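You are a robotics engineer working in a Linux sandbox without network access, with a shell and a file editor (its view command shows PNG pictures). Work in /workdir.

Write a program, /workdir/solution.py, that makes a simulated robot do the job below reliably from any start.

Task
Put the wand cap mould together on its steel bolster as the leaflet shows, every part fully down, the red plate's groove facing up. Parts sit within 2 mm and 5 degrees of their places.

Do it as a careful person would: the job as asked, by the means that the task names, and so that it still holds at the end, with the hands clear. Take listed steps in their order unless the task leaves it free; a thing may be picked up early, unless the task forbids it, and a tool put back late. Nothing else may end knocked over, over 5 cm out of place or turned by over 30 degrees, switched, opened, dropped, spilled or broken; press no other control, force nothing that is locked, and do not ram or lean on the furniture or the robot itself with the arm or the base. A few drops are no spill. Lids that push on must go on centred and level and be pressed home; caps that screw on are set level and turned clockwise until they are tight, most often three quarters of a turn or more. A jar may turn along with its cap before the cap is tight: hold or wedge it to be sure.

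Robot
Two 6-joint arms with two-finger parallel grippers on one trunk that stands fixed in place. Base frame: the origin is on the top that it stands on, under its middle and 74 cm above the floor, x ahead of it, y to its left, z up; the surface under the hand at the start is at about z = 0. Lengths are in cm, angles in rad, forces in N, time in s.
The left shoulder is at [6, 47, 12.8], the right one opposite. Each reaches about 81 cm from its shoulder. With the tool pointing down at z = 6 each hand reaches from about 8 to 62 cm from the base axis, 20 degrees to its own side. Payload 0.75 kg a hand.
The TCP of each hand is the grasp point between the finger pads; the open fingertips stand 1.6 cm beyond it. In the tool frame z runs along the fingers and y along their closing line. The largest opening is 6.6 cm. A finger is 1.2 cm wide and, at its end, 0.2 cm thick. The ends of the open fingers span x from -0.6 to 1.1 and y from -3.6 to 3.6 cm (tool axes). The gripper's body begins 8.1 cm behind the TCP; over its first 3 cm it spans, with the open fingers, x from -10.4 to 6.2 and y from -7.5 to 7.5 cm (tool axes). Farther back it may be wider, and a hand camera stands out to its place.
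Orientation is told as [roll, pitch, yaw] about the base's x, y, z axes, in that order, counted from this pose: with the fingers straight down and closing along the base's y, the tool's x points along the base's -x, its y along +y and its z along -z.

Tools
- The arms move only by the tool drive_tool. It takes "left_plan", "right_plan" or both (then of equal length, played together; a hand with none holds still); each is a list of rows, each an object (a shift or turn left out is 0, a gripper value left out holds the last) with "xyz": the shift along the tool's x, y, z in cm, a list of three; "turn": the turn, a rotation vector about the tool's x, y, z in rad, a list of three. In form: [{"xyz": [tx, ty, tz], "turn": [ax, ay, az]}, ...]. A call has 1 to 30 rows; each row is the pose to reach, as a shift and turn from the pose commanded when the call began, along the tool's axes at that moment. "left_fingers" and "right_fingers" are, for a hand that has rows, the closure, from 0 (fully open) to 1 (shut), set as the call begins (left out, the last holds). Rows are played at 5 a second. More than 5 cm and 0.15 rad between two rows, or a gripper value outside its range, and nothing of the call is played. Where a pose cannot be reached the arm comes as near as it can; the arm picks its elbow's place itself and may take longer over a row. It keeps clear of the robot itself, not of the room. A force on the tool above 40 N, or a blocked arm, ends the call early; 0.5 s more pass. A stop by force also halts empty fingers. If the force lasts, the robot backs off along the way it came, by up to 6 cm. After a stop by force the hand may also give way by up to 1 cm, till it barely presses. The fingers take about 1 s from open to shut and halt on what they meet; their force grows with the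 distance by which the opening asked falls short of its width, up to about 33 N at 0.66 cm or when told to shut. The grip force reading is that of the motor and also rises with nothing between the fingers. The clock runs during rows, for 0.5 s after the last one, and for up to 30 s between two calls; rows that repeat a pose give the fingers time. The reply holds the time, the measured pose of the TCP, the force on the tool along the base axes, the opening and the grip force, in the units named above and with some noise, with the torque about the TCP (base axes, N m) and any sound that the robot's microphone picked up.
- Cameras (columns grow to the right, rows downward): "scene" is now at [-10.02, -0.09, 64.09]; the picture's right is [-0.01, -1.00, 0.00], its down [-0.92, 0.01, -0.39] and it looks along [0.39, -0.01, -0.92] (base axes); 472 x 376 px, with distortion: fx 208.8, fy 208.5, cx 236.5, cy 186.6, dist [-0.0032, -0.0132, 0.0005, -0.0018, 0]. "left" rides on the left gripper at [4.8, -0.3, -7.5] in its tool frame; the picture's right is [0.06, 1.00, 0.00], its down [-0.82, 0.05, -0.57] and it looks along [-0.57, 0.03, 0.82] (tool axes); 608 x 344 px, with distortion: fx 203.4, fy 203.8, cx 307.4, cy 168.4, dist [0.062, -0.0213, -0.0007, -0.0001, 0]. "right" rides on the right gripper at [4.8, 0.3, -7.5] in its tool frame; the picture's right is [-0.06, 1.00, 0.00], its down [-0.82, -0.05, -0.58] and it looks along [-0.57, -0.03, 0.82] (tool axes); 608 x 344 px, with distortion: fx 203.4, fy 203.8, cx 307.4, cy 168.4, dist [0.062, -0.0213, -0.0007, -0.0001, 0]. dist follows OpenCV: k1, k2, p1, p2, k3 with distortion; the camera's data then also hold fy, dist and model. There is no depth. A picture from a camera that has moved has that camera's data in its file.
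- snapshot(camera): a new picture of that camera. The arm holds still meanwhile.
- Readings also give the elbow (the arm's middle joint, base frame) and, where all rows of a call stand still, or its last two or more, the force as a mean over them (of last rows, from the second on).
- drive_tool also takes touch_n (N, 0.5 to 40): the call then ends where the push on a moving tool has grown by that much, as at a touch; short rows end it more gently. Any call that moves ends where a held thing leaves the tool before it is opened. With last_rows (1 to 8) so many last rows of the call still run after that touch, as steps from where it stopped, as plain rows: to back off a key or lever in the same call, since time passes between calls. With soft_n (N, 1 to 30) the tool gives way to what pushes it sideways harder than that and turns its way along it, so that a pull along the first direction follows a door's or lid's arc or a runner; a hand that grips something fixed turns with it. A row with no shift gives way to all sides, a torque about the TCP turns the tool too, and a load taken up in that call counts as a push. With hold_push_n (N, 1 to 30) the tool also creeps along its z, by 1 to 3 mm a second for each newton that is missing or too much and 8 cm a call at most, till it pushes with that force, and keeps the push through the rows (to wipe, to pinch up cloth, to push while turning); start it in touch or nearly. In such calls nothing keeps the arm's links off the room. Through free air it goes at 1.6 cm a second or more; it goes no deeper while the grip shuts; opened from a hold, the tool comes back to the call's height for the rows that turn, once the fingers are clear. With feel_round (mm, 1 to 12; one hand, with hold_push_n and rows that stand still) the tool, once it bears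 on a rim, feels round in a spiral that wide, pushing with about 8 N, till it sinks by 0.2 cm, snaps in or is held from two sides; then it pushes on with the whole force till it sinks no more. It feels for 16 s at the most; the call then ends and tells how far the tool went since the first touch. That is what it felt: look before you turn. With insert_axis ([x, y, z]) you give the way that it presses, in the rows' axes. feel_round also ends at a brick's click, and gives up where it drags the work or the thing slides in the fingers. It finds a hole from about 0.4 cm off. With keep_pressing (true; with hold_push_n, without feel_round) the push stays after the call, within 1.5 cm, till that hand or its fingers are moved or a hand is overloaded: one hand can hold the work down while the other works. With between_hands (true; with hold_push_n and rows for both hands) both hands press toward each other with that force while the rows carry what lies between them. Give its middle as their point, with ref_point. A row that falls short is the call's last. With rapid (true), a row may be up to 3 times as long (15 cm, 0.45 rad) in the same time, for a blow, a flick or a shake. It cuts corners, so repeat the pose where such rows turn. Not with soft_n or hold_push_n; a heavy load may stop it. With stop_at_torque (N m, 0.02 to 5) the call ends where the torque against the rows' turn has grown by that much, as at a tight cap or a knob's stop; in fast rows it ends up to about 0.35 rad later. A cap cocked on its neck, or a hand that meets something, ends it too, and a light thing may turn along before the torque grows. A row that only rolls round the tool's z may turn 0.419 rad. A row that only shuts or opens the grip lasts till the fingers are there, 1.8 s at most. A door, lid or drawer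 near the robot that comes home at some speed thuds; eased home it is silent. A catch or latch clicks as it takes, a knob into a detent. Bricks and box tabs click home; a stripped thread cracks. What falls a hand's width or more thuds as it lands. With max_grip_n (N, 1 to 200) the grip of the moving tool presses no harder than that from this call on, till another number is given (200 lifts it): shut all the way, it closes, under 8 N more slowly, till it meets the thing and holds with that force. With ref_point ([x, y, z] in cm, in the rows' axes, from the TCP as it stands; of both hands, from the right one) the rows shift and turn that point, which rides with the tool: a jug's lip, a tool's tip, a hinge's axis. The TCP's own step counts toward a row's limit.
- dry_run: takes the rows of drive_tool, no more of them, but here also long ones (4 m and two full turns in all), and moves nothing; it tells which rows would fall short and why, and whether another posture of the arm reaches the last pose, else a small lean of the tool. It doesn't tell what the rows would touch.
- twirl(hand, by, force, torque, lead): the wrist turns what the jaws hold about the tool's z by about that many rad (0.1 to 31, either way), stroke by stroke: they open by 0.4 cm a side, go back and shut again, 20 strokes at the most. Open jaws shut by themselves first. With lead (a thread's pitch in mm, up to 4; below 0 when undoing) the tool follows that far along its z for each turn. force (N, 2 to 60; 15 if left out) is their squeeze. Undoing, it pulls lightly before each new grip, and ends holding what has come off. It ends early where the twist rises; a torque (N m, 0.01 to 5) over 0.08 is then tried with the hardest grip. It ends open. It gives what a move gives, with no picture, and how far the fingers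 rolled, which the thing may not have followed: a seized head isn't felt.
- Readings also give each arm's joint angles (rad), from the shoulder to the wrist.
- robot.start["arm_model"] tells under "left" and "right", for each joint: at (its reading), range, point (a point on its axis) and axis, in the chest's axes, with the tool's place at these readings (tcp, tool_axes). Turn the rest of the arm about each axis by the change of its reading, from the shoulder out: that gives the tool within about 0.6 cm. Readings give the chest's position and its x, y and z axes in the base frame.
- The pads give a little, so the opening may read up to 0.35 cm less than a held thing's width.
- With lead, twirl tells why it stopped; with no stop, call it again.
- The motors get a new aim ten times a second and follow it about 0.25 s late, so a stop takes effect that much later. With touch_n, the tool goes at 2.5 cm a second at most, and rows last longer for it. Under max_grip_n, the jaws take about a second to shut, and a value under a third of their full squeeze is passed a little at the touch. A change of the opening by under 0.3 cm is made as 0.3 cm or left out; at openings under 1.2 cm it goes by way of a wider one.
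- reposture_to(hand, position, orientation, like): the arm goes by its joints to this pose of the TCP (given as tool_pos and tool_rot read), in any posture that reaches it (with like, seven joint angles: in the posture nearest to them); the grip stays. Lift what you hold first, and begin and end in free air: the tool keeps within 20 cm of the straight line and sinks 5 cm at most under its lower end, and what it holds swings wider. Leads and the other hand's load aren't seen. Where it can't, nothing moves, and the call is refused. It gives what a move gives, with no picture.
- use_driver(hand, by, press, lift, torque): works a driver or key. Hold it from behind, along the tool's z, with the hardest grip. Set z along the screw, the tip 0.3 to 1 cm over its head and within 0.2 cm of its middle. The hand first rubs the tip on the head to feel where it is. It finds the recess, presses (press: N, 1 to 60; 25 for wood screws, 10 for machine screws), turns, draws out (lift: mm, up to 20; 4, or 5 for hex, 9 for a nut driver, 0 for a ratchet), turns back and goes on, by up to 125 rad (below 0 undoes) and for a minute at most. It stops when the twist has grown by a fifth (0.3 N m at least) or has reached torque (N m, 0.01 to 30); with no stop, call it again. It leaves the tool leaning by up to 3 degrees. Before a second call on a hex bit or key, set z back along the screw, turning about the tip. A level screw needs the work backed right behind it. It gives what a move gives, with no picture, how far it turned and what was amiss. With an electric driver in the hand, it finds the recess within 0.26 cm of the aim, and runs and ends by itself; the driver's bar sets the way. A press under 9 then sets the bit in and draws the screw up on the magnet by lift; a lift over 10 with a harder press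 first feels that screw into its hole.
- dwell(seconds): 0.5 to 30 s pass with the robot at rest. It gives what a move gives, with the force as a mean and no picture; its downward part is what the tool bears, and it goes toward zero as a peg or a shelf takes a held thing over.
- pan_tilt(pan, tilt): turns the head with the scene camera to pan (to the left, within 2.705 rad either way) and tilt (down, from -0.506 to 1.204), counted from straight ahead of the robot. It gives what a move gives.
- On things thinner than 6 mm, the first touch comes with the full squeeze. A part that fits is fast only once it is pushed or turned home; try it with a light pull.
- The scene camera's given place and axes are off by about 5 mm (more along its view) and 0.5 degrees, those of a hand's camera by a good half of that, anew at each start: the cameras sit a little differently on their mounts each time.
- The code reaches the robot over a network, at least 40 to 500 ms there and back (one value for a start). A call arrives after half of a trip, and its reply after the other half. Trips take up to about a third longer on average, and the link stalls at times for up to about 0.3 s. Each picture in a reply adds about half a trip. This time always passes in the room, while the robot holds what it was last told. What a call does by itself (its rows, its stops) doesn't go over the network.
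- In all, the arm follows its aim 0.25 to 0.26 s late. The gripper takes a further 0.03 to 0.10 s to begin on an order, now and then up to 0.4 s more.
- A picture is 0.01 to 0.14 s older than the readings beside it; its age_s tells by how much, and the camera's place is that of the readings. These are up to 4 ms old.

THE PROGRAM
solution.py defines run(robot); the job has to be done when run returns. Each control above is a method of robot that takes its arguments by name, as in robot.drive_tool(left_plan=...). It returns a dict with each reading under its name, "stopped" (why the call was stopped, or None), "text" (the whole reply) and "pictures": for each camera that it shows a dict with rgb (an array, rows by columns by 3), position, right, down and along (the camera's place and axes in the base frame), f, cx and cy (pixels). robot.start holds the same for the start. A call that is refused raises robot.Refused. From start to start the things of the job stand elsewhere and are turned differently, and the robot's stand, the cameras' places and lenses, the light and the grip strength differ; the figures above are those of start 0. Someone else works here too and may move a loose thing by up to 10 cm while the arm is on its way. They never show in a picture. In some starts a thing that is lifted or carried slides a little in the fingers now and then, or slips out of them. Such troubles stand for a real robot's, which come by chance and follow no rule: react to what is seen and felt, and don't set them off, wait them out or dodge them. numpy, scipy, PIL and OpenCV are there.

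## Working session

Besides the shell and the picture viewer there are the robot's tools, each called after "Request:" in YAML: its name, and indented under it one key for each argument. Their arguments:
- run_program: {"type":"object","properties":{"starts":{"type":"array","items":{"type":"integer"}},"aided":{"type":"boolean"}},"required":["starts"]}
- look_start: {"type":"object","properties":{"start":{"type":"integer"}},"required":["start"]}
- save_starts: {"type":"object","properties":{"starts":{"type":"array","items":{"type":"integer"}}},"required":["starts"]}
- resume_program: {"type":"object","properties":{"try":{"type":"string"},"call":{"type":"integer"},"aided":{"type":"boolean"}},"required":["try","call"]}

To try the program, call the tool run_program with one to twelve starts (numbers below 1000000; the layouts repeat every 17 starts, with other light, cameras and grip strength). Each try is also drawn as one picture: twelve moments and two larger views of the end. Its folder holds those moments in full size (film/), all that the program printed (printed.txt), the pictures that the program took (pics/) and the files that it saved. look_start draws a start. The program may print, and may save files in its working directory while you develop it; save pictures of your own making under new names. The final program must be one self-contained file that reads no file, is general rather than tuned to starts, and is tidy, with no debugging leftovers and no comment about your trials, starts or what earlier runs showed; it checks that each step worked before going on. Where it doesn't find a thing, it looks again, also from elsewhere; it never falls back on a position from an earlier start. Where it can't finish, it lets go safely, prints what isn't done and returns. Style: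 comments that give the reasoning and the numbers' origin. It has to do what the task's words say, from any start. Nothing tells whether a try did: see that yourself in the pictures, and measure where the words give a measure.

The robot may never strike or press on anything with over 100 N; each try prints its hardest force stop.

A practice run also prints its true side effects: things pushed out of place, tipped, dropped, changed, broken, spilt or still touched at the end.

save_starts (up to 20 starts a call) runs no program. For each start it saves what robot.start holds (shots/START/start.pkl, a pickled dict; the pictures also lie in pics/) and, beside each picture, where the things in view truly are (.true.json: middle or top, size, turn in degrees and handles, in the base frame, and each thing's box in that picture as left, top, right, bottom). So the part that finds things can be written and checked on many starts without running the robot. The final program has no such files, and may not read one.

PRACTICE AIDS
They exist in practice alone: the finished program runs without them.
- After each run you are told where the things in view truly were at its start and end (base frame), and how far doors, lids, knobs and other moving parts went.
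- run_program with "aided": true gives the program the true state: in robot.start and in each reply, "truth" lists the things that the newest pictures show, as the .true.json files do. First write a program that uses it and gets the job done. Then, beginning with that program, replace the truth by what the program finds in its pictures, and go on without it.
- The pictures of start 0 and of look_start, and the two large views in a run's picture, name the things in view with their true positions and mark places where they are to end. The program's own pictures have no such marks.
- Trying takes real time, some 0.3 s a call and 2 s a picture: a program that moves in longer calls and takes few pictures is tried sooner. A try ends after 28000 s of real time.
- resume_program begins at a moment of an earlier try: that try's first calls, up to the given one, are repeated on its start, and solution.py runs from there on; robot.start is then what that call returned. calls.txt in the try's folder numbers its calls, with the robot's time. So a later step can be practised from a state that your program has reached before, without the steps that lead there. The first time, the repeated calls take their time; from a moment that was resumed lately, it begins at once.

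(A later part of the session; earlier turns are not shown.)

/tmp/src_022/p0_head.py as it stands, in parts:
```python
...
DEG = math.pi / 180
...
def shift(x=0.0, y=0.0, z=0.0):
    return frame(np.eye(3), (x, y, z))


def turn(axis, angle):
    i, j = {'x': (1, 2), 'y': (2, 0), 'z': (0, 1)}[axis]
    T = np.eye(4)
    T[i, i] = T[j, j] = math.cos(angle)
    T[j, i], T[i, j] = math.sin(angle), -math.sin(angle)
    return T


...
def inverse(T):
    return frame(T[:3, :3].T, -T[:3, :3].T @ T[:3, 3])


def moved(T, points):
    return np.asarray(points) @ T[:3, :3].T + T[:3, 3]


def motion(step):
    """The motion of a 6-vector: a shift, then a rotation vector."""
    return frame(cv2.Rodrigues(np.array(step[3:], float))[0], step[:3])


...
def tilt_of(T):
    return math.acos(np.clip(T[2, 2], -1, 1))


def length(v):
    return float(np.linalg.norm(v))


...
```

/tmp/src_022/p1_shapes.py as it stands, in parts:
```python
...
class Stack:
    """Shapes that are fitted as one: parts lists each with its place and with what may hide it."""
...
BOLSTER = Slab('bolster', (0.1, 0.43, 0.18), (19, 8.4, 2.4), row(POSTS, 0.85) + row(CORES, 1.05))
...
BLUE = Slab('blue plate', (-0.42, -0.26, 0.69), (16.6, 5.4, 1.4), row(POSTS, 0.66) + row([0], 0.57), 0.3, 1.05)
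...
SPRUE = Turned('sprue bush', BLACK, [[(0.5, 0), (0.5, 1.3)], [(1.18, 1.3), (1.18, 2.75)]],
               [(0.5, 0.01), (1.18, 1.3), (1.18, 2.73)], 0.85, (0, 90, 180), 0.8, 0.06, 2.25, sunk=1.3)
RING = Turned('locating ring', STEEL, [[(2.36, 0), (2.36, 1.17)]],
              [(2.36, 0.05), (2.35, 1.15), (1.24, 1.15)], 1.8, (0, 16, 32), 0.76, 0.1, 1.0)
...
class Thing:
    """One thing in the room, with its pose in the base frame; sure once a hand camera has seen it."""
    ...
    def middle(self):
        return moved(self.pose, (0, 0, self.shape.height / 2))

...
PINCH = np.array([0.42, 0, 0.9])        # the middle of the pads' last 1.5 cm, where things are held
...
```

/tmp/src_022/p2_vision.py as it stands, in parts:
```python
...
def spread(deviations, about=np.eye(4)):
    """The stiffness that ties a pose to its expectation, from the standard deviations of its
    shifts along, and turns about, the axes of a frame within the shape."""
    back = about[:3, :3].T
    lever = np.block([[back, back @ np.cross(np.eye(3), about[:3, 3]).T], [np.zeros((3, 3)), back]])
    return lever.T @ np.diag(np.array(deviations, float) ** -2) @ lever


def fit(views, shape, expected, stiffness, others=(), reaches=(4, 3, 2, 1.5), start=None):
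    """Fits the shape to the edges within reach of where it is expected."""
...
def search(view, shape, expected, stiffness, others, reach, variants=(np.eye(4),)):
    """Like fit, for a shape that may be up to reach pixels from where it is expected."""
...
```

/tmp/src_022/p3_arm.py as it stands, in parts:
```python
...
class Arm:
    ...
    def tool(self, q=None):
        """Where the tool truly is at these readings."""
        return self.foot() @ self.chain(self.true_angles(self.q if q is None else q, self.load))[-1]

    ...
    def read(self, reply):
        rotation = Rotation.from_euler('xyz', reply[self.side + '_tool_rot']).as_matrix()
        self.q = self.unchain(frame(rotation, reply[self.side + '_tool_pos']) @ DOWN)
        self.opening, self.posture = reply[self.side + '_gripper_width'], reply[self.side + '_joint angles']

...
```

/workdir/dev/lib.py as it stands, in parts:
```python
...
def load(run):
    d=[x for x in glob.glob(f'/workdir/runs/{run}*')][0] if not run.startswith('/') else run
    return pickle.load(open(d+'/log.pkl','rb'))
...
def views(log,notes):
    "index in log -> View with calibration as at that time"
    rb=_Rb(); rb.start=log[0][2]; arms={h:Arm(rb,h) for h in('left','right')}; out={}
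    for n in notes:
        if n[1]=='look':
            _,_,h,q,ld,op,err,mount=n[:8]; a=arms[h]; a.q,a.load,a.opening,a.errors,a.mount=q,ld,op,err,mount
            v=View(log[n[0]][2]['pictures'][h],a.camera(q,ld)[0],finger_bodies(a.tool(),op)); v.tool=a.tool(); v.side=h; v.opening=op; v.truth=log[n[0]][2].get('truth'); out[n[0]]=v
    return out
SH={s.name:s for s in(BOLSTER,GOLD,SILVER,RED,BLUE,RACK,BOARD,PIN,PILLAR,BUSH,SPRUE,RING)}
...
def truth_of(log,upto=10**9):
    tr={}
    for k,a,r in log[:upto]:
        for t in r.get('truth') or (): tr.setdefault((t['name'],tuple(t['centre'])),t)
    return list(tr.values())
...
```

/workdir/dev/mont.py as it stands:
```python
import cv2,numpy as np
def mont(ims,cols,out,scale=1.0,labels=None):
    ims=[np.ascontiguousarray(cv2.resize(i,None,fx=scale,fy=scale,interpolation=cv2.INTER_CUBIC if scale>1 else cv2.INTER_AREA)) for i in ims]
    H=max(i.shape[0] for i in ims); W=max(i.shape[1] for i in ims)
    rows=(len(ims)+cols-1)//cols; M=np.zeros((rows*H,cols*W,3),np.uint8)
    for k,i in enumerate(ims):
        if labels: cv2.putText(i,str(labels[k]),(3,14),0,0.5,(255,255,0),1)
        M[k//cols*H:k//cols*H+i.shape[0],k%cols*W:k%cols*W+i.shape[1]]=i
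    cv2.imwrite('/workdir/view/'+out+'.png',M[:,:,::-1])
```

View /workdir/view/a.png

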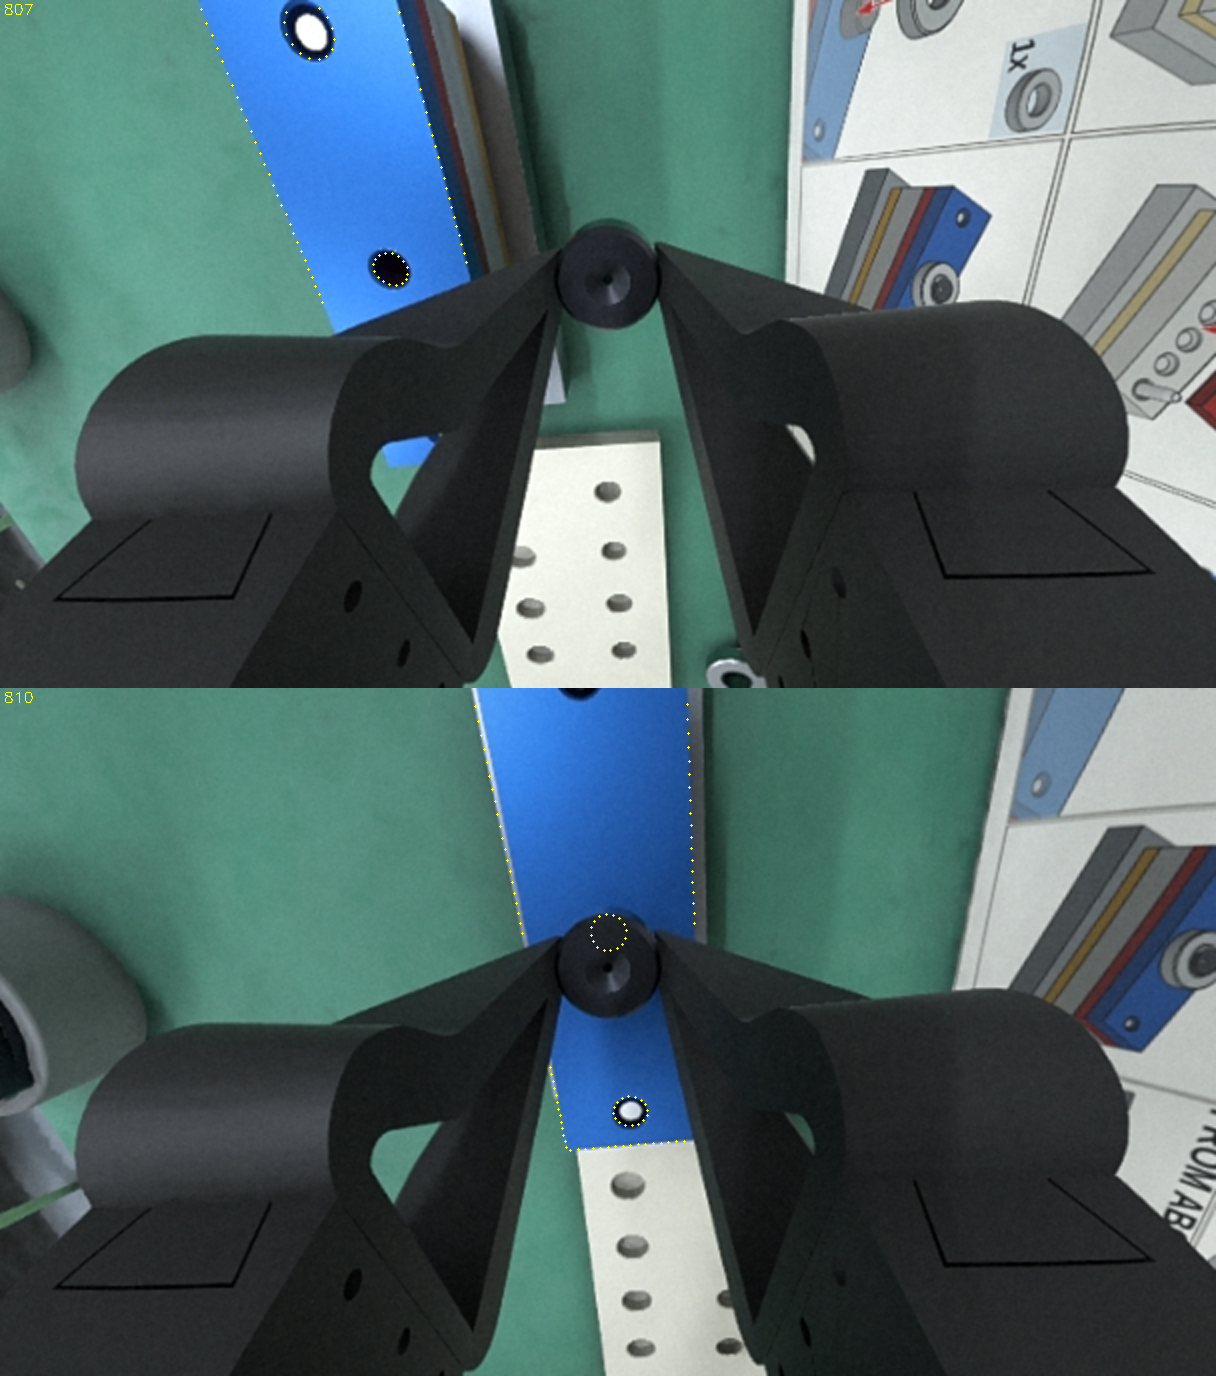

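```bash
cd /workdir && export OMP_NUM_THREADS=1; cat > dev/an57.py <<'E'
exec(open('/workdir/dev/lib.py').read())
import collections
R=collections.defaultdict(list)
ST=Stack([(BLUE,shift(z=6.6))]); ST2=Stack([(BLUE,shift(z=6.6)),(BOLSTER,np.eye(4))])
for r in sorted(glob.glob('/workdir/runs/01[89]*')+glob.glob('/workdir/runs/02*')):
    log,notes=load(r); name=None; k=0; V=None
    for n in notes:
        if n[1]=='plan': name=n[2]; k=0
        if n[1]=='lowered': k=9
        if n[1]=='fit' and n[2]=='grip': G=n[4]; gi=n[0]
        if n[1]=='fit' and n[2]=='mould' and name in('sprue bush','locating ring'):
            k+=1
            if k>2: continue
            V=V or views(log,notes); v=V[n[0]]; sh=SH[name]
            exp=n[4]@inverse(motion(n[6])); held=v.tool@inverse(V[gi].tool)@G
            others=[(s,held) for s in sh.solids]+([(s,exp@shift(z=6.7)) for s in SPRUE.solids] if sh is RING else [])
            T={t['name']:np.array(t['centre']) for t in truth_of(log[n[0]-4:n[0]+1]) if 'blue top' in t['name']}
            B=[np.array(t['centre']) for t in truth_of(log[:n[0]+1]) if 'bolster' in t['name']][-1]
            if not T: continue
            true=(list(T.values())[-1]-B)[:2]
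            if k==1: R[name,'none'].append(-true)
            for zs in (0.15,0.06,0.03):
                f=fit([v],ST,exp,spread([0.15,0.15,zs,0.005,0.005,0.006]),others)
                P=moved(f.pose,(0,0,8))-moved(exp,(0,0,8))
                R[name,k,zs].append(P[:2]-true)
                f=fit([v],ST,exp,spread([0.15,0.15,zs,0.003,0.003,0.01],shift(z=8)),others)
                P=moved(f.pose,(0,0,8))-moved(exp,(0,0,8))
                R[name,k,zs,'top'].append(P[:2]-true)
for k,v in sorted(R.items(),key=str):
    v=np.array(v); d=np.linalg.norm(v,axis=1); print(k,len(v),'mean',v.mean(0).round(2),'rms',np.sqrt((v**2).mean(0)).round(3),'>0.15:',(d>0.15).sum(),'>0.2:',(d>0.2).sum())
E
python dev/an57.py
```

```text
('locating ring', 'none') 53 mean [0.01 0.01] rms [0.082 0.097] >0.15: 8 >0.2: 6
('locating ring', 1, 0.03) 53 mean [0.04 0.  ] rms [0.075 0.089] >0.15: 9 >0.2: 4
('locating ring', 1, 0.03, 'top') 53 mean [0.04 0.  ] rms [0.075 0.089] >0.15: 9 >0.2: 4
('locating ring', 1, 0.06) 53 mean [ 0.05 -0.  ] rms [0.081 0.088] >0.15: 11 >0.2: 3
('locating ring', 1, 0.06, 'top') 53 mean [ 0.05 -0.  ] rms [0.081 0.088] >0.15: 11 >0.2: 4
('locating ring', 1, 0.15) 53 mean [ 0.05 -0.  ] rms [0.087 0.09 ] >0.15: 11 >0.2: 5
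('locating ring', 1, 0.15, 'top') 53 mean [ 0.05 -0.  ] rms [0.088 0.09 ] >0.15: 12 >0.2: 5
('locating ring', 2, 0.03) 53 mean [ 0.03 -0.03] rms [0.075 0.074] >0.15: 8 >0.2: 2
('locating ring', 2, 0.03, 'top') 53 mean [ 0.03 -0.03] rms [0.073 0.075] >0.15: 8 >0.2: 2
('locating ring', 2, 0.06) 53 mean [ 0.03 -0.01] rms [0.075 0.072] >0.15: 7 >0.2: 2
('locating ring', 2, 0.06, 'top') 53 mean [ 0.03 -0.02] rms [0.074 0.076] >0.15: 7 >0.2: 3
('locating ring', 2, 0.15) 53 mean [ 0.03 -0.  ] rms [0.08  0.094] >0.15: 7 >0.2: 4
('locating ring', 2, 0.15, 'top') 53 mean [ 0.03 -0.01] rms [0.073 0.102] >0.15: 7 >0.2: 5
('sprue bush', 'none') 36 mean [-0.02  0.04] rms [0.094 0.118] >0.15: 11 >0.2: 7
('sprue bush', 1, 0.03) 36 mean [0.03 0.02] rms [0.109 0.087] >0.15: 8 >0.2: 5
('sprue bush', 1, 0.03, 'top') 36 mean [0.03 0.02] rms [0.109 0.086] >0.15: 9 >0.2: 5
('sprue bush', 1, 0.06) 36 mean [0.03 0.02] rms [0.109 0.089] >0.15: 8 >0.2: 6
('sprue bush', 1, 0.06, 'top') 36 mean [0.04 0.02] rms [0.109 0.088] >0.15: 8 >0.2: 6
('sprue bush', 1, 0.15) 36 mean [0.04 0.03] rms [0.118 0.093] >0.15: 10 >0.2: 8
('sprue bush', 1, 0.15, 'top') 36 mean [0.04 0.03] rms [0.117 0.094] >0.15: 10 >0.2: 8
('sprue bush', 2, 0.03) 36 mean [0.06 0.04] rms [0.085 0.084] >0.15: 7 >0.2: 1
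('sprue bush', 2, 0.03, 'top') 36 mean [0.06 0.04] rms [0.079 0.081] >0.15: 5 >0.2: 1
('sprue bush', 2, 0.06) 36 mean [0.07 0.04] rms [0.085 0.087] >0.15: 8 >0.2: 1
('sprue bush', 2, 0.06, 'top') 36 mean [0.06 0.04] rms [0.08  0.085] >0.15: 7 >0.2: 1
('sprue bush', 2, 0.15) 36 mean [0.07 0.06] rms [0.084 0.116] >0.15: 12 >0.2: 7
('sprue bush', 2, 0.15, 'top') 36 mean [0.06 0.07] rms [0.082 0.12 ] >0.15: 13 >0.2: 7
```

```bash
cd /workdir && export OMP_NUM_THREADS=1; cat > dev/an58.py <<'E'
exec(open('/workdir/dev/lib.py').read())
import collections
E=collections.defaultdict(list)
for r in sorted(glob.glob('/workdir/runs/01[6-9]*')+glob.glob('/workdir/runs/02*')):
    try: log,notes=load(r)
    except Exception: continue
    V=None; after=False; first=False
    for j,n in enumerate(notes):
        if n[1]=='plan': after=False; first=True
        if n[1]=='lowered': after=True; continue
        if n[1]=='fit' and n[2]=='grip' and n[3] in('core pin','guide pillar') and notes[j+1][1]!='lowered' and tilt_of(n[4])<0.6:
            V=V or views(log,notes); v=V[n[0]]; sh=SH[n[3]]; mid=Thing(sh,n[4]).middle()
            T=[t for t in v.truth or [] if t['name']==n[3] and length(np.array(t['centre'])-mid)<1.5]
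            if not T: continue
            true=T[0]['tilt']
            # expected pose
            P=inverse(inverse(v.tool)@n[4])@shift(*PINCH); 
            exp=n[4]
            for _ in range(6):
                pinch=inverse(inverse(v.tool)@exp)@shift(*PINCH); exp=n[4]@pinch@inverse(motion(n[6]))@inverse(pinch)
            pinch=inverse(inverse(v.tool)@exp)@shift(*PINCH)
            sw=lambda a,z=0: pinch@shift(z=z)@turn('y',a*DEG)@inverse(pinch)
            loose=spread([0.5,0.04,0.5,0.01,0.25,0.01],pinch); mid2=spread([0.15,0.04,0.2,0.01,0.25,0.01],pinch)
            a=search(v,sh,exp,loose,(),12,[sw(x,z) for x in range(-24,25,6) for z in(-0.5,0,0.5)])
            F=[search(v,sh,exp@sw(x),spread([0.15,0.04,0.2,0.01,0.04,0.01],pinch),(),5) for x in range(-20,21,4)]
            b=max(F,key=lambda f:f.support); c=max(F,key=lambda f:f.support*f.count/(f.count+30))
            res=[tilt_of(x)/DEG for x in(n[4],a.pose,b.pose,c.pose)]
            for k,x in zip('oabc',res): E[after,k].append(x-true)
            if after or max(abs(x-true) for x in res)>4: print(r[-11:],n[0],after,n[3][-3:],'true',true,' '.join('%.0f(%.2f)'%(x,s) for x,s in zip(res,(n[5],a.support,b.support,c.support))))
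for k,v in sorted(E.items()): v=np.abs(v); print(k,len(v),'mean %.1f'%v.mean(),'>2.5:',(v>2.5).sum())
E
python dev/an58.py
```

```text
017_start35 152 False lar true 0 2(0.77) 2(0.78) 7(0.54) 7(0.54)
017_start35 177 True lar true 7 7(0.72) 7(0.73) 6(0.62) 6(0.62)
017_start35 180 True lar true 1 0(0.76) 3(0.68) 0(0.77) 0(0.77)
017_start35 260 False pin true 1 0(0.75) 6(0.51) 0(0.74) 0(0.74)
017_start35 295 False pin true 1 0(0.74) 6(0.59) 0(0.74) 0(0.74)
017_start35 325 False pin true 0 1(0.76) 4(0.65) 1(0.76) 1(0.76)
017_start39 164 False lar true 1 5(0.59) 1(0.71) 3(0.66) 3(0.66)
017_start39 184 True lar true 4 1(0.60) 4(0.46) 1(0.60) 1(0.60)
017_start39 197 True lar true 1 1(0.48) 1(0.47) 1(0.47) 1(0.47)
017_start39 211 True lar true 2 1(0.43) 9(0.50) 2(0.49) 2(0.49)
017_start39 224 True lar true 2 7(0.61) 2(0.35) 1(0.46) 1(0.46)
017_start39 227 True lar true 7 1(0.61) 1(0.60) 1(0.55) 1(0.55)
017_start39 247 True lar true 9 1(0.39) 2(0.28) 6(0.64) 6(0.64)
017_start39 880 False pin true 0 1(0.78) 8(0.71) 1(0.78) 1(0.78)
017_start39 921 False pin true 0 0(0.73) 4(0.61) 0(0.72) 0(0.72)
017_start41 254 False pin true 0 0(0.75) 8(0.69) 0(0.75) 0(0.75)
017_start41 300 False pin true 1 0(0.74) 5(0.68) 9(0.80) 9(0.80)
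017_start44 188 False pin true 0 0(0.75) 17(0.84) 17(0.79) 0(0.75)
017_start44 225 False pin true 0 0(0.81) 3(0.62) 4(0.70) 4(0.70)
017_start44 261 False pin true 0 0(0.82) 9(0.60) 0(0.82) 0(0.82)
017_start46 239 False pin true 1 0(0.83) 19(0.74) 0(0.83) 0(0.83)
018_start39 134 True lar true 0 0(0.87) 1(0.84) 0(0.87) 0(0.87)
019_start38 321 False pin true 0 0(0.80) 0(0.79) 8(0.80) 0(0.78)
019_start47 309 False pin true 1 0(0.64) 12(0.44) 0(0.63) 0(0.63)
019_start49 199 False pin true 0 0(0.94) 0(0.93) 4(0.93) 0(0.93)
019_start50 260 True pin true 1 1(0.82) 1(0.81) 1(0.81) 1(0.81)
019_start50 275 True pin true 1 0(0.84) 0(0.85) 0(0.84) 0(0.84)
021_start51 160 True lar true 1 1(0.71) 1(0.56) 1(0.70) 1(0.70)
021_start58 223 True pin true 1 0(0.89) 0(0.88) 0(0.88) 0(0.88)
021_start58 266 False pin true 0 0(0.70) 6(0.68) 0(0.71) 0(0.71)
021_start61 208 True pin true 2 1(0.73) 15(0.61) 1(0.80) 1(0.80)
022_start58 271 True pin true 0 0(0.74) 0(0.75) 0(0.75) 0(0.75)
022_start58 289 True pin true 4 2(0.69) 3(0.76) 7(0.77) 7(0.77)
022_start58 307 True pin true 4 1(0.55) 5(0.72) 5(0.69) 5(0.69)
022_start66 290 True pin true 8 8(0.88) 8(0.88) 8(0.87) 8(0.87)
022_start66 352 True pin true 7 7(0.82) 7(0.82) 7(0.84) 7(0.84)
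022_start66 369 True pin true 7 1(0.70) 7(0.77) 1(0.76) 7(0.75)
022_start66 385 True pin true 10 1(0.72) 10(0.72) 6(0.78) 6(0.78)
022_start66 400 True pin true 15 1(0.77) 15(0.70) 1(0.76) 15(0.74)
022_start66 417 True pin true 20 1(0.73) 20(0.73) 1(0.78) 21(0.73)
022_start66 435 True pin true 24 1(0.75) 23(0.76) 0(0.77) 0(0.77)
022_start66 628 True pin true 1 1(0.78) 1(0.78) 1(0.77) 1(0.77)
(False, 'a') 328 mean 0.9 >2.5: 25
(False, 'b') 328 mean 0.7 >2.5: 11
(False, 'c') 328 mean 0.6 >2.5: 5
(False, 'o') 328 mean 0.5 >2.5: 2
(True, 'a') 25 mean 1.8 >2.5: 4
(True, 'b') 25 mean 3.6 >2.5: 9
(True, 'c') 25 mean 2.0 >2.5: 6
(True, 'o') 25 mean 4.2 >2.5: 10
```

```bash
cd /workdir && wc -l src/*.py && cat src/p6_find.py
```

```text
    86 src/p0_head.py
   238 src/p1_shapes.py
   273 src/p2_vision.py
   273 src/p3_arm.py
    51 src/p4_world.py
   189 src/p5_plan.py
   378 src/p6_find.py
   559 src/p7_job.py
  2047 total


# ----------------------------------------------------------------------------------------------
# Finding things
# ----------------------------------------------------------------------------------------------

MAT = np.array(list(itertools.product(np.arange(0, 57, 2.0), np.arange(-56, 57, 2.0), [1.8])))
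SIGHT = 36          # farther off than this, a part is under 12 pixels wide in a hand camera
# The leaflet leans back on a stand, facing the robot; its origin is the middle of its lower edge.
LEAFLET_LEAN = shift(z=0.8) @ turn('x', 59 * DEG) @ shift(y=14.85)
LEAFLET_STAND = Solid([(x, y, z) for x in (-21, 21) for y, z in ((0, 0), (19.2, 0), (19.2, 26.5), (11.6, 26.5))])


def nearness(point, radius):
    return np.exp(-0.5 * ((MAT[:, :2] - point[:2]) ** 2).sum(1) / radius ** 2)


def is_level(pose):
    return tilt_of(pose) < 1e-4


def loose_fit(shape, pose, play):
    """The stiffness for a part that rests about there, give or take play cm along the table."""
    about = inverse(pose) @ shift(*moved(pose, (0, 0, shape.height / 2)))
    if shape is RING or not shape.round or 8 * DEG < tilt_of(pose) < 82 * DEG:      # these may lean on something
        return spread([play, play, 0.3, 0.06, 0.06, 0.05], about)
    return spread([play, play, 0.12, 0.006, 0.006, 0.15], about)


class Finder(Planner):
    def __init__(self, robot):
        super().__init__(robot)
        self.robot = robot
        self.calibration = Calibration(self.arms)
        self.bolster = None
        self.overview = None        # the table as it was before the step in hand
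        self.last_seen = None       # where a part was before it went missing
        self.finds = []             # where parts were taken to be during the step in hand

    def slabs(self):
        held = [arm.held for arm in self.arms]
        return [thing for thing in self.things if not thing.shape.round and thing not in held]

    def missing(self):
        return [shape for shape in KIT if sum(thing.shape is shape for thing in self.things) < KIT[shape]]

    def lose(self, thing):
        self.things.remove(thing)
        self.calibration.forget(thing)
        self.last_seen = thing.middle()

    def survey(self):
        for arm in self.arms:
            arm.anchor()
        self.scan_table([LEAFLET, RACK, BOLSTER, RED, GOLD, BLUE, SILVER, BOARD], [0.8])
        self.bolster = next((thing for thing in self.things if thing.shape is BOLSTER), None)
        if self.bolster is None or not self.screens:
            raise Trouble('the bolster and the leaflet were not both found')
        for arm in self.arms[::-1]:
            self.calibrate(arm)
        self.find_missing()

    # The big things

    def glance(self, pan=0.0):
        """A picture of the whole table, with the arms out of it."""
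        self.park()
        self.robot.pan_tilt(pan=pan, tilt=1.166)
        picture = self.robot.snapshot(camera='scene')['pictures']['scene']
        note('scene')
        return View(picture, camera_pose(picture))

    def scan_table(self, shapes, heights):
        """Finds big things with the scene camera, to about 2 cm; plates at about these heights.
        What it does not find, it looks for again with the head turned."""
        for pan in (0, 0.4, -0.4):
            if shapes:
                view = self.glance(pan)
                shapes = [shape for shape in shapes if not self.scan_for(view, shape, heights)]

    def scan_for(self, view, shape, heights):
        likeness = view.likeness(shape.tone)
        # What is known is not looked at again; the board shows only between the plates on it.
        known = [body for thing in self.slabs() if thing.shape is not BOARD for body in thing.bodies()]
        likeness[view.silhouette(known + self.screens)] = 0.5 * (shape is BOARD)
        attitudes = [LEAFLET_LEAN] if shape is LEAFLET else [shift(z=z) for z in (heights if shape.mass else [0])]
        yaws = np.arange(-120, -59, 2) if shape is LEAFLET else np.arange(-180, 180 if shape is RACK else 0, 3)
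        score, pose = max((scan(view, shape, likeness, attitude, yaws * DEG) for attitude in attitudes), key=lambda found: found[0])
        note('scan', shape.name, score, pose)
        if score < 0.8:         # true matches score from 0.95 to 1.6
            return False
        pose = fit([view], shape, pose, spread([1, 1, 0.01, 0.001, 0.001, 0.05]), (), (2, 1.5, 1.5)).pose
        if shape is LEAFLET:
            self.screens = [(LEAFLET_STAND, pose @ inverse(LEAFLET_LEAN))]
        else:
            self.things.append(Thing(shape, lying_at(*pose[:2, 3], pose[2, 3] * bool(shape.mass), yaw_of(pose)), sure=False))
        return True

    def sight(self, arm):
        """Takes a picture, measures the slabs in it, and calibrates the arm by those that lie level."""
        view = arm.look()
        for thing in sorted(self.slabs(), key=lambda t: t is not self.bolster):
            shape, others, count = thing.shape, self.bodies(thing), self.calibration.count(arm)
            stands_firm = shape in (BOLSTER, RACK) or thing.sure and is_level(thing.pose) and shape is not BOARD
            if not stands_firm and (count < 4 or thing.sure) or length((view.pose - thing.pose)[:3, 3]) > SIGHT:
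                continue
            if len(view.edges(shape, thing.pose, others)) < 0.4 * len(shape.outline):
                continue
            # The first sighting may be 45 px off, by 6 degrees and 1 cm of the readings.
            rough = count < 3 or not thing.sure
            leans = (-7, 0, 7) if shape in KIT and not stands_firm else (0,)
            heights = (0,) if shape is BOARD else (-1, 0, 1)
            variants = [lying_at(0, 0, z, yaw * DEG) @ turn('y', lean * DEG)
                        for z in heights for yaw in (-4, 0, 4) for lean in leans] if rough else [np.eye(4)]
            # Too little of the board's outline shows to tell its height and tilt, but it lies on the mat.
            stiffness = spread([2, 2, 0.1, 0.004, 0.004, 0.1] if shape is BOARD else [2, 2, 2, 0.1, 0.1, 0.1])
            found = search(view, shape, thing.pose, stiffness, others, 45 if count < 2 else 22 if rough else 14, variants)
            note('fit', 'cal', shape.name, found.pose, found.support, step_of(inverse(thing.pose) @ found.pose))
            # A fit that is off by a hole's pitch reaches 0.65, one that mistakes a plate's lean 0.8.
            if found.support > (0.7 if shape is BOARD else 0.75 if stands_firm else 0.85) and found.count > 70:
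                thing.sure = True
                if stands_firm:
                    self.calibration.add(arm, view, thing, found)
                    self.calibration.solve()
                    view = arm.view_of(view.picture)
                else:
                    thing.pose = self.settled(found.pose)
        for thing in self.slabs():
            for x, y in view.pixels(moved(thing.pose, view.edges(thing.shape, thing.pose, self.bodies(thing))[:, :3])):
                cv2.circle(view.explained, (round(x), round(y)), 2, 1, -1)
        return view

    @staticmethod
    def settled(pose):
        """A slab that seems to lie about level on the mat or on the board's rails does so exactly."""
        for z in (0, RAIL_TOP):
            if tilt_of(pose) < 2.5 * DEG and abs(pose[2, 3] - z) < 0.5:
                return lying_at(*pose[:2, 3], z, yaw_of(pose))
        return pose

    def calibrate(self, arm):
        """Seven views of the bolster, in postures as different as the job will need; once more,
        from higher up, if they do not show it well."""
        stands = [((-3, -3, 16), 0, -10), ((0, 0, 14), -45, -25), ((0, 0, 13), -80, -25), ((0, -5, 12), -75, -18),
                  ((-5, -4, 14), 30, 0), ((-3, -10, 14), 80, 0), ((-9, -8, 15), 0, 5)]
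        for rise in (0, 3):
            for (x, y, z), yaw, lean in stands:
                x, y = self.bolster.pose[:2, 3] + (x, y * arm.mirror)
                tool = tool_at(x, y, z + rise, yaw * arm.mirror * DEG, lean * DEG)
                q = arm.angles_for(tool)
                if leeway(q) > 0.03 and self.room(arm, q, OPEN) > 3:
                    self.travel(arm, tool)
                    self.sight(arm)
            if self.calibration.count(arm) >= 4:
                return
        raise Trouble(f'the {arm.side} camera does not make out the bolster')

    # The small parts

    def sweep(self, worth):
        """Yields views of the mat.  worth tells for each point of MAT how much a look at it is
        worth; it fades with each view that shows the point, so a second look comes from elsewhere."""
        stands, shown, bodies = [], [], self.bodies() + self.screens + ROBOT
        for arm, x, y, yaw in itertools.product(self.arms, (12, 21, 30, 39, 48), range(-54, 4, 8), (-90, -45, 0, 45, 90, 135)):
            tool = tool_at(x, y * arm.mirror, 17, yaw * arm.mirror * DEG, -22 * DEG)
            q = arm.angles_for(tool)
            if leeway(q) > 0.05 and q[2] > 0.8 and self.room(arm, q, OPEN) > 3:
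                view = arm.preview(q)
                near = np.linalg.norm(MAT - view.pose[:3, 3], axis=1) < SIGHT - 3
                corners = MAT[near, None] + np.array([(-1, -1, 0), (1, -1, 4), (1, 1, 0), (-1, 1, 4)])
                near[near] = view.visible(corners.reshape(-1, 3), ()).reshape(-1, 4).all(1)
                near[near] = view.visible(MAT[near] + (0, 0, 1.5), bodies) if near.any() else False
                stands.append((arm, tool))
                shown.append(near)
        shown = np.array(shown, float)
        while (gains := shown @ worth).max() > 3:
            ways = np.array([length((arm.tool() - tool)[:3, 3]) + 10 * length((arm.tool() - tool)[:3, 0]) for arm, tool in stands])
            busy = np.array([any(self.in_the_way(other) for other in self.arms if other is not arm) for arm, tool in stands])
            best = np.argmax(gains / (40 + ways + 120 * busy))
            arm, tool = stands[best]
            seen, shown[best] = shown[best] > 0, 0
            try:
                self.travel(arm, tool)
            except NoWay:
                continue
            worth[seen] *= 0.12
            yield self.sight(arm)

    def floor(self, shape, foot, upright):
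        """The height on which a part stands whose lowest point is over foot."""
        top = 0.0
        for thing in self.slabs():
            x, y, _ = moved(inverse(thing.pose), foot)
            if thing.shape is RACK and upright and shape.radius < 1.1 and any(math.hypot(x - u, y - v) < 1.6 for u, v in POCKETS):
                return POCKET_FLOOR
            for solid in thing.shape.solids:
                if solid.distance(np.array([x, y, solid.middle[2]])) < 0:
                    top = max(top, moved(thing.pose, (x, y, solid.corners[:, 2].max()))[2])
        return top

    def resting(self, view, pixel, shape, attitude, foot):
        """The pose of a part that rests in this attitude with its middle at the pixel."""
        middle, floor = moved(attitude, (0, 0, shape.height / 2))[2], RAIL_TOP
        for _ in range(2):
            floor = self.floor(shape, view.ground(pixel, floor + middle)[0] + foot, is_level(attitude))
        return shift(*view.ground(pixel, floor + middle)[0, :2], floor) @ attitude

    def guesses(self, view, area):
        """The missing parts that the view may show near these points of the mat: at each knot of edges
        that has a part's tone, the best pose for each way in which the part can rest."""
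        knots = view.knots()
        if not len(knots):
            return []
        points = view.ground(knots, 1.5)
        known = view.silhouette([body for thing in self.things if thing.shape.round for body in thing.bodies()] + self.screens + ROBOT)
        knots = knots[(np.linalg.norm(points - view.pose[:3, 3], axis=1) < SIGHT) & ~known[knots[:, 1], knots[:, 0]]
                      & (np.linalg.norm(points[:, None] - area, axis=2).min(1) < 4)]
        found = []
        for shape in (shape for shape in self.missing() if shape.round):
            like = cv2.dilate(cv2.blur(view.likeness(shape.tone), (3, 3)), np.ones((21, 21)))
            for knot, attitudes in itertools.product(knots[like[knots[:, 1], knots[:, 0]] > 0.25], shape.rests):
                best = 0.24, None, None
                place = self.resting(view, knot, shape, *attitudes[0]) @ inverse(attitudes[0][0])
                for attitude in attitudes:
                    edges = view.edges(shape, place @ attitude[0], ())[::2]
                    if len(edges) > 12:
                        score, offset = view.best_shift(*view.trace(edges, place @ attitude[0]), 14)
                        best = max(best, (score, attitude, offset), key=lambda option: option[0])
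                if best[1] is not None:
                    pose = self.resting(view, knot + best[2], shape, *best[1])
                    found.append((shape, search(view, shape, pose, loose_fit(shape, pose, 1), (), 3).pose))
        return found

    def merit(self, shape, pose, views, *but):
        """How well the views show such a part there, and the widest angle between those that have
        it in sight.  A true part gets about 1; holes, hoses and their plugs stay under 0.7."""
        racks = [thing for thing in self.things if thing.shape is RACK]     # its pockets show what stands in them
        others, total, ways = self.bodies(*but, *racks) + self.screens + ROBOT, np.zeros((2, 4)), []
        for view in views:
            if length((view.pose - pose)[:3, 3]) < SIGHT + 2:
                share = view.agreement(shape, pose, others)
                total += share
                if share[1].sum() > 15:
                    ways.append(unit((view.pose - pose)[:3, 3]))
        parallax = math.acos(min([a @ b for a, b in itertools.combinations(ways, 2)] + [1]))
        return (total[0] / (total[1] + 4)).mean() / shape.plain, parallax

    def leaning(self, shape, pose, views):
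        """A part that was dropped may lean on something.  Returns the pose, of any tilt, on which
        the views agree, if they do so clearly better than on the given one."""
        middle, others = moved(pose, (0, 0, shape.height / 2)), self.bodies() + self.screens
        views = [view for view in views if length(view.pose[:3, 3] - middle) < SIGHT][-6:]
        tips = [np.zeros(3)] + [0.45 * np.array([math.cos(a), math.sin(a), 0]) for a in np.arange(6) * math.pi / 3]
        best = self.merit(shape, pose, views)[0] + 0.2, pose
        for start in (shift(*middle) @ motion(np.r_[0, 0, 0, tip]) @ shift(*-middle) @ pose for tip in tips):
            found = fit(views, shape, start, spread([0.5] * 3 + [0.2] * 3, shift(z=shape.height / 2)), others, (6, 4, 3, 2)).pose
            best = max(best, (self.merit(shape, found, views)[0], found), key=lambda option: option[0])
        upside_down = shape is BUSH and best[1][2, 2] < -0.1        # its two ends are alike
        return best[1] @ shift(z=shape.height) @ turn('x', math.pi) if upside_down else best[1]

    def choose(self, guesses, album, worth, least_merit, least_parallax):
        """Takes the best guesses that views from different sides bear out, asks for another view
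        where one is lacking, and returns the guesses that are worth keeping, the best first."""
        rated, kept, claimed = [], [], []
        for shape, pose in (guess for guess in guesses if guess[0] in self.missing()):
            merit, parallax = self.merit(shape, pose, album)
            # A place that has already led to nothing counts for less each time.
            rated.append((merit - 0.1 * sum(length(find - Thing(shape, pose).middle()) < 2 for find in self.finds), parallax, shape, pose))
        # Of rivals for one place the best one rules, and standing is likelier than lying.
        for merit, parallax, shape, pose in sorted(rated, key=lambda guess: 0.15 * math.sin(tilt_of(guess[3])) - guess[0]):
            thing, axis = Thing(shape, pose), moved(pose, np.outer((0.2, 0.5, 0.8), (0, 0, shape.height)))
            known = [body for other in self.things if other.shape.round for body in other.bodies()]
            if merit < 0.5 or shape not in self.missing() or clearance(axis, known) < 0.3:
                continue
            note('guess', shape.name, pose, merit, parallax)
            kept.append((shape, pose))
            if merit > least_merit - 0.08 and clearance(axis, claimed) > 0.3:
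                claimed += thing.bodies()
                if parallax < least_parallax:
                    np.maximum(worth, 8 * nearness(thing.middle(), 1.5), out=worth)
                elif merit > least_merit:
                    self.things.append(thing)
                    self.finds.append(thing.middle())
        return kept[:40]

    def hunt(self, worth, least_merit):
        """Sweeps where worth says, till every part is known and measured.  If none is plainly
        found, the best guesses are taken, down to least_merit."""
        album, guesses, area = [], [], MAT[worth > 0]
        for view in self.sweep(worth):
            album = album[-24:] + [view]
            guesses = self.choose(guesses + self.guesses(view, area), album, worth, 0.78, 25 * DEG)
            doubtful = [thing for thing in self.things if thing.shape in KIT and not thing.sure]
            if not doubtful and not any(shape.round for shape in self.missing()):
                return
            for thing in doubtful:
                np.maximum(worth, 0.5 * nearness(thing.middle(), 5), out=worth)
        self.choose(guesses + [(shape, self.leaning(shape, pose, album)) for shape, pose in guesses[:5]], album, worth, least_merit, 0)

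    def changes(self):
        """Round which points of MAT the table looks otherwise than before this step.  A part makes a
        difference of 0.3 or more, the camera's grain one of under 0.1."""
        view = self.glance()
        difference = np.linalg.norm(cv2.GaussianBlur(view.log - self.overview.log, (0, 0), 1.2), axis=2)
        return view.sample(cv2.dilate(difference, np.ones((7, 7))), view.pixels(MAT)[None])[0] > 0.17

    def find_missing(self):
        """Looks for what is missing of the kit: first where it was and where the table has changed,
        and then all over the mat."""
        plates = [shape for shape in self.missing() if not shape.round]
        near = np.zeros(len(MAT)) if self.last_seen is None else nearness(self.last_seen, 7)
        if plates:
            self.scan_table(plates, [0.8, 3.5, 6.5])
        elif self.overview:
            self.hunt(60.0 * (self.changes() | (near > 0.95)), 0.58)
        if plates or self.missing():
            self.hunt(1 + 30 * near, 0.78)

    def free_spots(self, thing):
        """Places on the bare mat with room all round, in easy reach and near the thing."""
        bodies, spots = self.bodies(thing) + self.screens + ROBOT, []
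        bare = cv2.erode(self.overview.likeness((0, 0, 0)), np.ones((11, 11)))       # free of hoses too
        for x, y in itertools.product(np.arange(13, 42, 2.0), np.arange(-48, 49, 2.0)):
            points = moved(shift(x, y), thing.shape.skin[::3])
            room = clearance(points, bodies)
            if room > 2 and self.overview.sample(bare, self.overview.pixels(points * (1, 1, 0))[None]).min() > 0.2:
                spots.append((0.03 * length(thing.pose[:2, 3] - (x, y)) - room + 0.1 * max(0, 19 - x), x, y))
        chosen = []
        for cost, x, y in sorted(spots):
            if all(math.hypot(x - u, y - v) > 5 for u, v in chosen):
                chosen.append((x, y))
        return chosen[:8]

    # Close looks

    def relocate(self, arm, thing):
        """Finds the thing again from close by; someone may have moved it meanwhile."""
        view, shape, poses = arm.look(), thing.shape, [thing.pose]
        variants = [np.eye(4)] if shape is not RING else [
            turn(axis, angle * DEG) for axis, angle in (('x', 0), ('x', -8), ('x', 8), ('y', -8), ('y', 8))]
        # From afar its two ends may have been mixed up.
        if abs(thing.pose[2, 2]) < 0.5 or shape is SPRUE:
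            other_way = turn('z' if abs(thing.pose[2, 2]) < 0.5 else 'x', math.pi)
            poses.append(shift(*thing.middle()) @ other_way @ shift(*-thing.middle()) @ thing.pose)
        fits, others = [], self.bodies(thing)
        for pose in poses:
            stiffness = loose_fit(shape, pose, 0.6)
            first = search(view, shape, pose, stiffness, others, 14, variants)
            # A highlight and a shadow beside it can pass for the outline, so fits from all round compete.
            fits.append(max([first] + [fit([view], shape, pose, stiffness, others, start=shift(x, y) @ first.pose)
                                       for x, y in ((0.5, 0), (0, 0.5), (-0.5, 0), (0, -0.5))], key=lambda f: f.support))
        found = fits[-1] if fits[-1].support > fits[0].support + 0.15 else fits[0]
        merit = found.support
        if shape.round:     # its polished flanks may mirror the mat and show no edge, but then its tone stands out
            merit = max(merit, self.merit(shape, found.pose, [view], thing)[0]) + 0.5 * view.contrast(shape, found.pose)
        note('fit', 'pre', shape.name, found.pose, found.support, step_of(inverse(thing.pose) @ found.pose), merit)
        if merit < 0.55:        # from so near, a part scores over 0.65 and an empty place under 0.45
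            self.lose(thing)
            raise Trouble(f'the {shape.name} is not where it was')
        self.calibration.forget(thing)
        thing.pose = found.pose
        return view

    def see_grip(self, arm, view):
        """How the held thing sits in the fingers.  It seldom slides or swings there, so that is
        believed only if the picture matches it much better."""
        shape = arm.held.shape
        if not arm.holds():
            raise Trouble(f'the {shape.name} has slipped out of the fingers')
        pinch, expected, others = inverse(arm.grip) @ shift(*PINCH), arm.tool() @ arm.grip, self.bodies()
        found = search(view, shape, expected, spread([0.15, 0.04, 0.15, 0.01, 0.06 if shape is RING else 0.02, 0.01], pinch), others, 5)
        if found.support < 0.7:
            swings = [pinch @ shift(z=z) @ turn('y', angle * DEG) @ inverse(pinch) for angle in range(-24, 25, 6) for z in (-0.5, 0, 0.5)]
            slid = search(view, shape, expected, spread([0.5, 0.04, 0.5, 0.01, 0.25, 0.01], pinch), others, 12, swings)
            note('fit', 'slid', shape.name, slid.pose, slid.support, step_of(inverse(expected @ pinch) @ slid.pose @ pinch))
            found = slid if slid.support > max(0.6, found.support + 0.2) else found
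        note('fit', 'grip', shape.name, found.pose, found.support, step_of(inverse(expected @ pinch) @ found.pose @ pinch))
        return inverse(arm.tool()) @ found.pose
```

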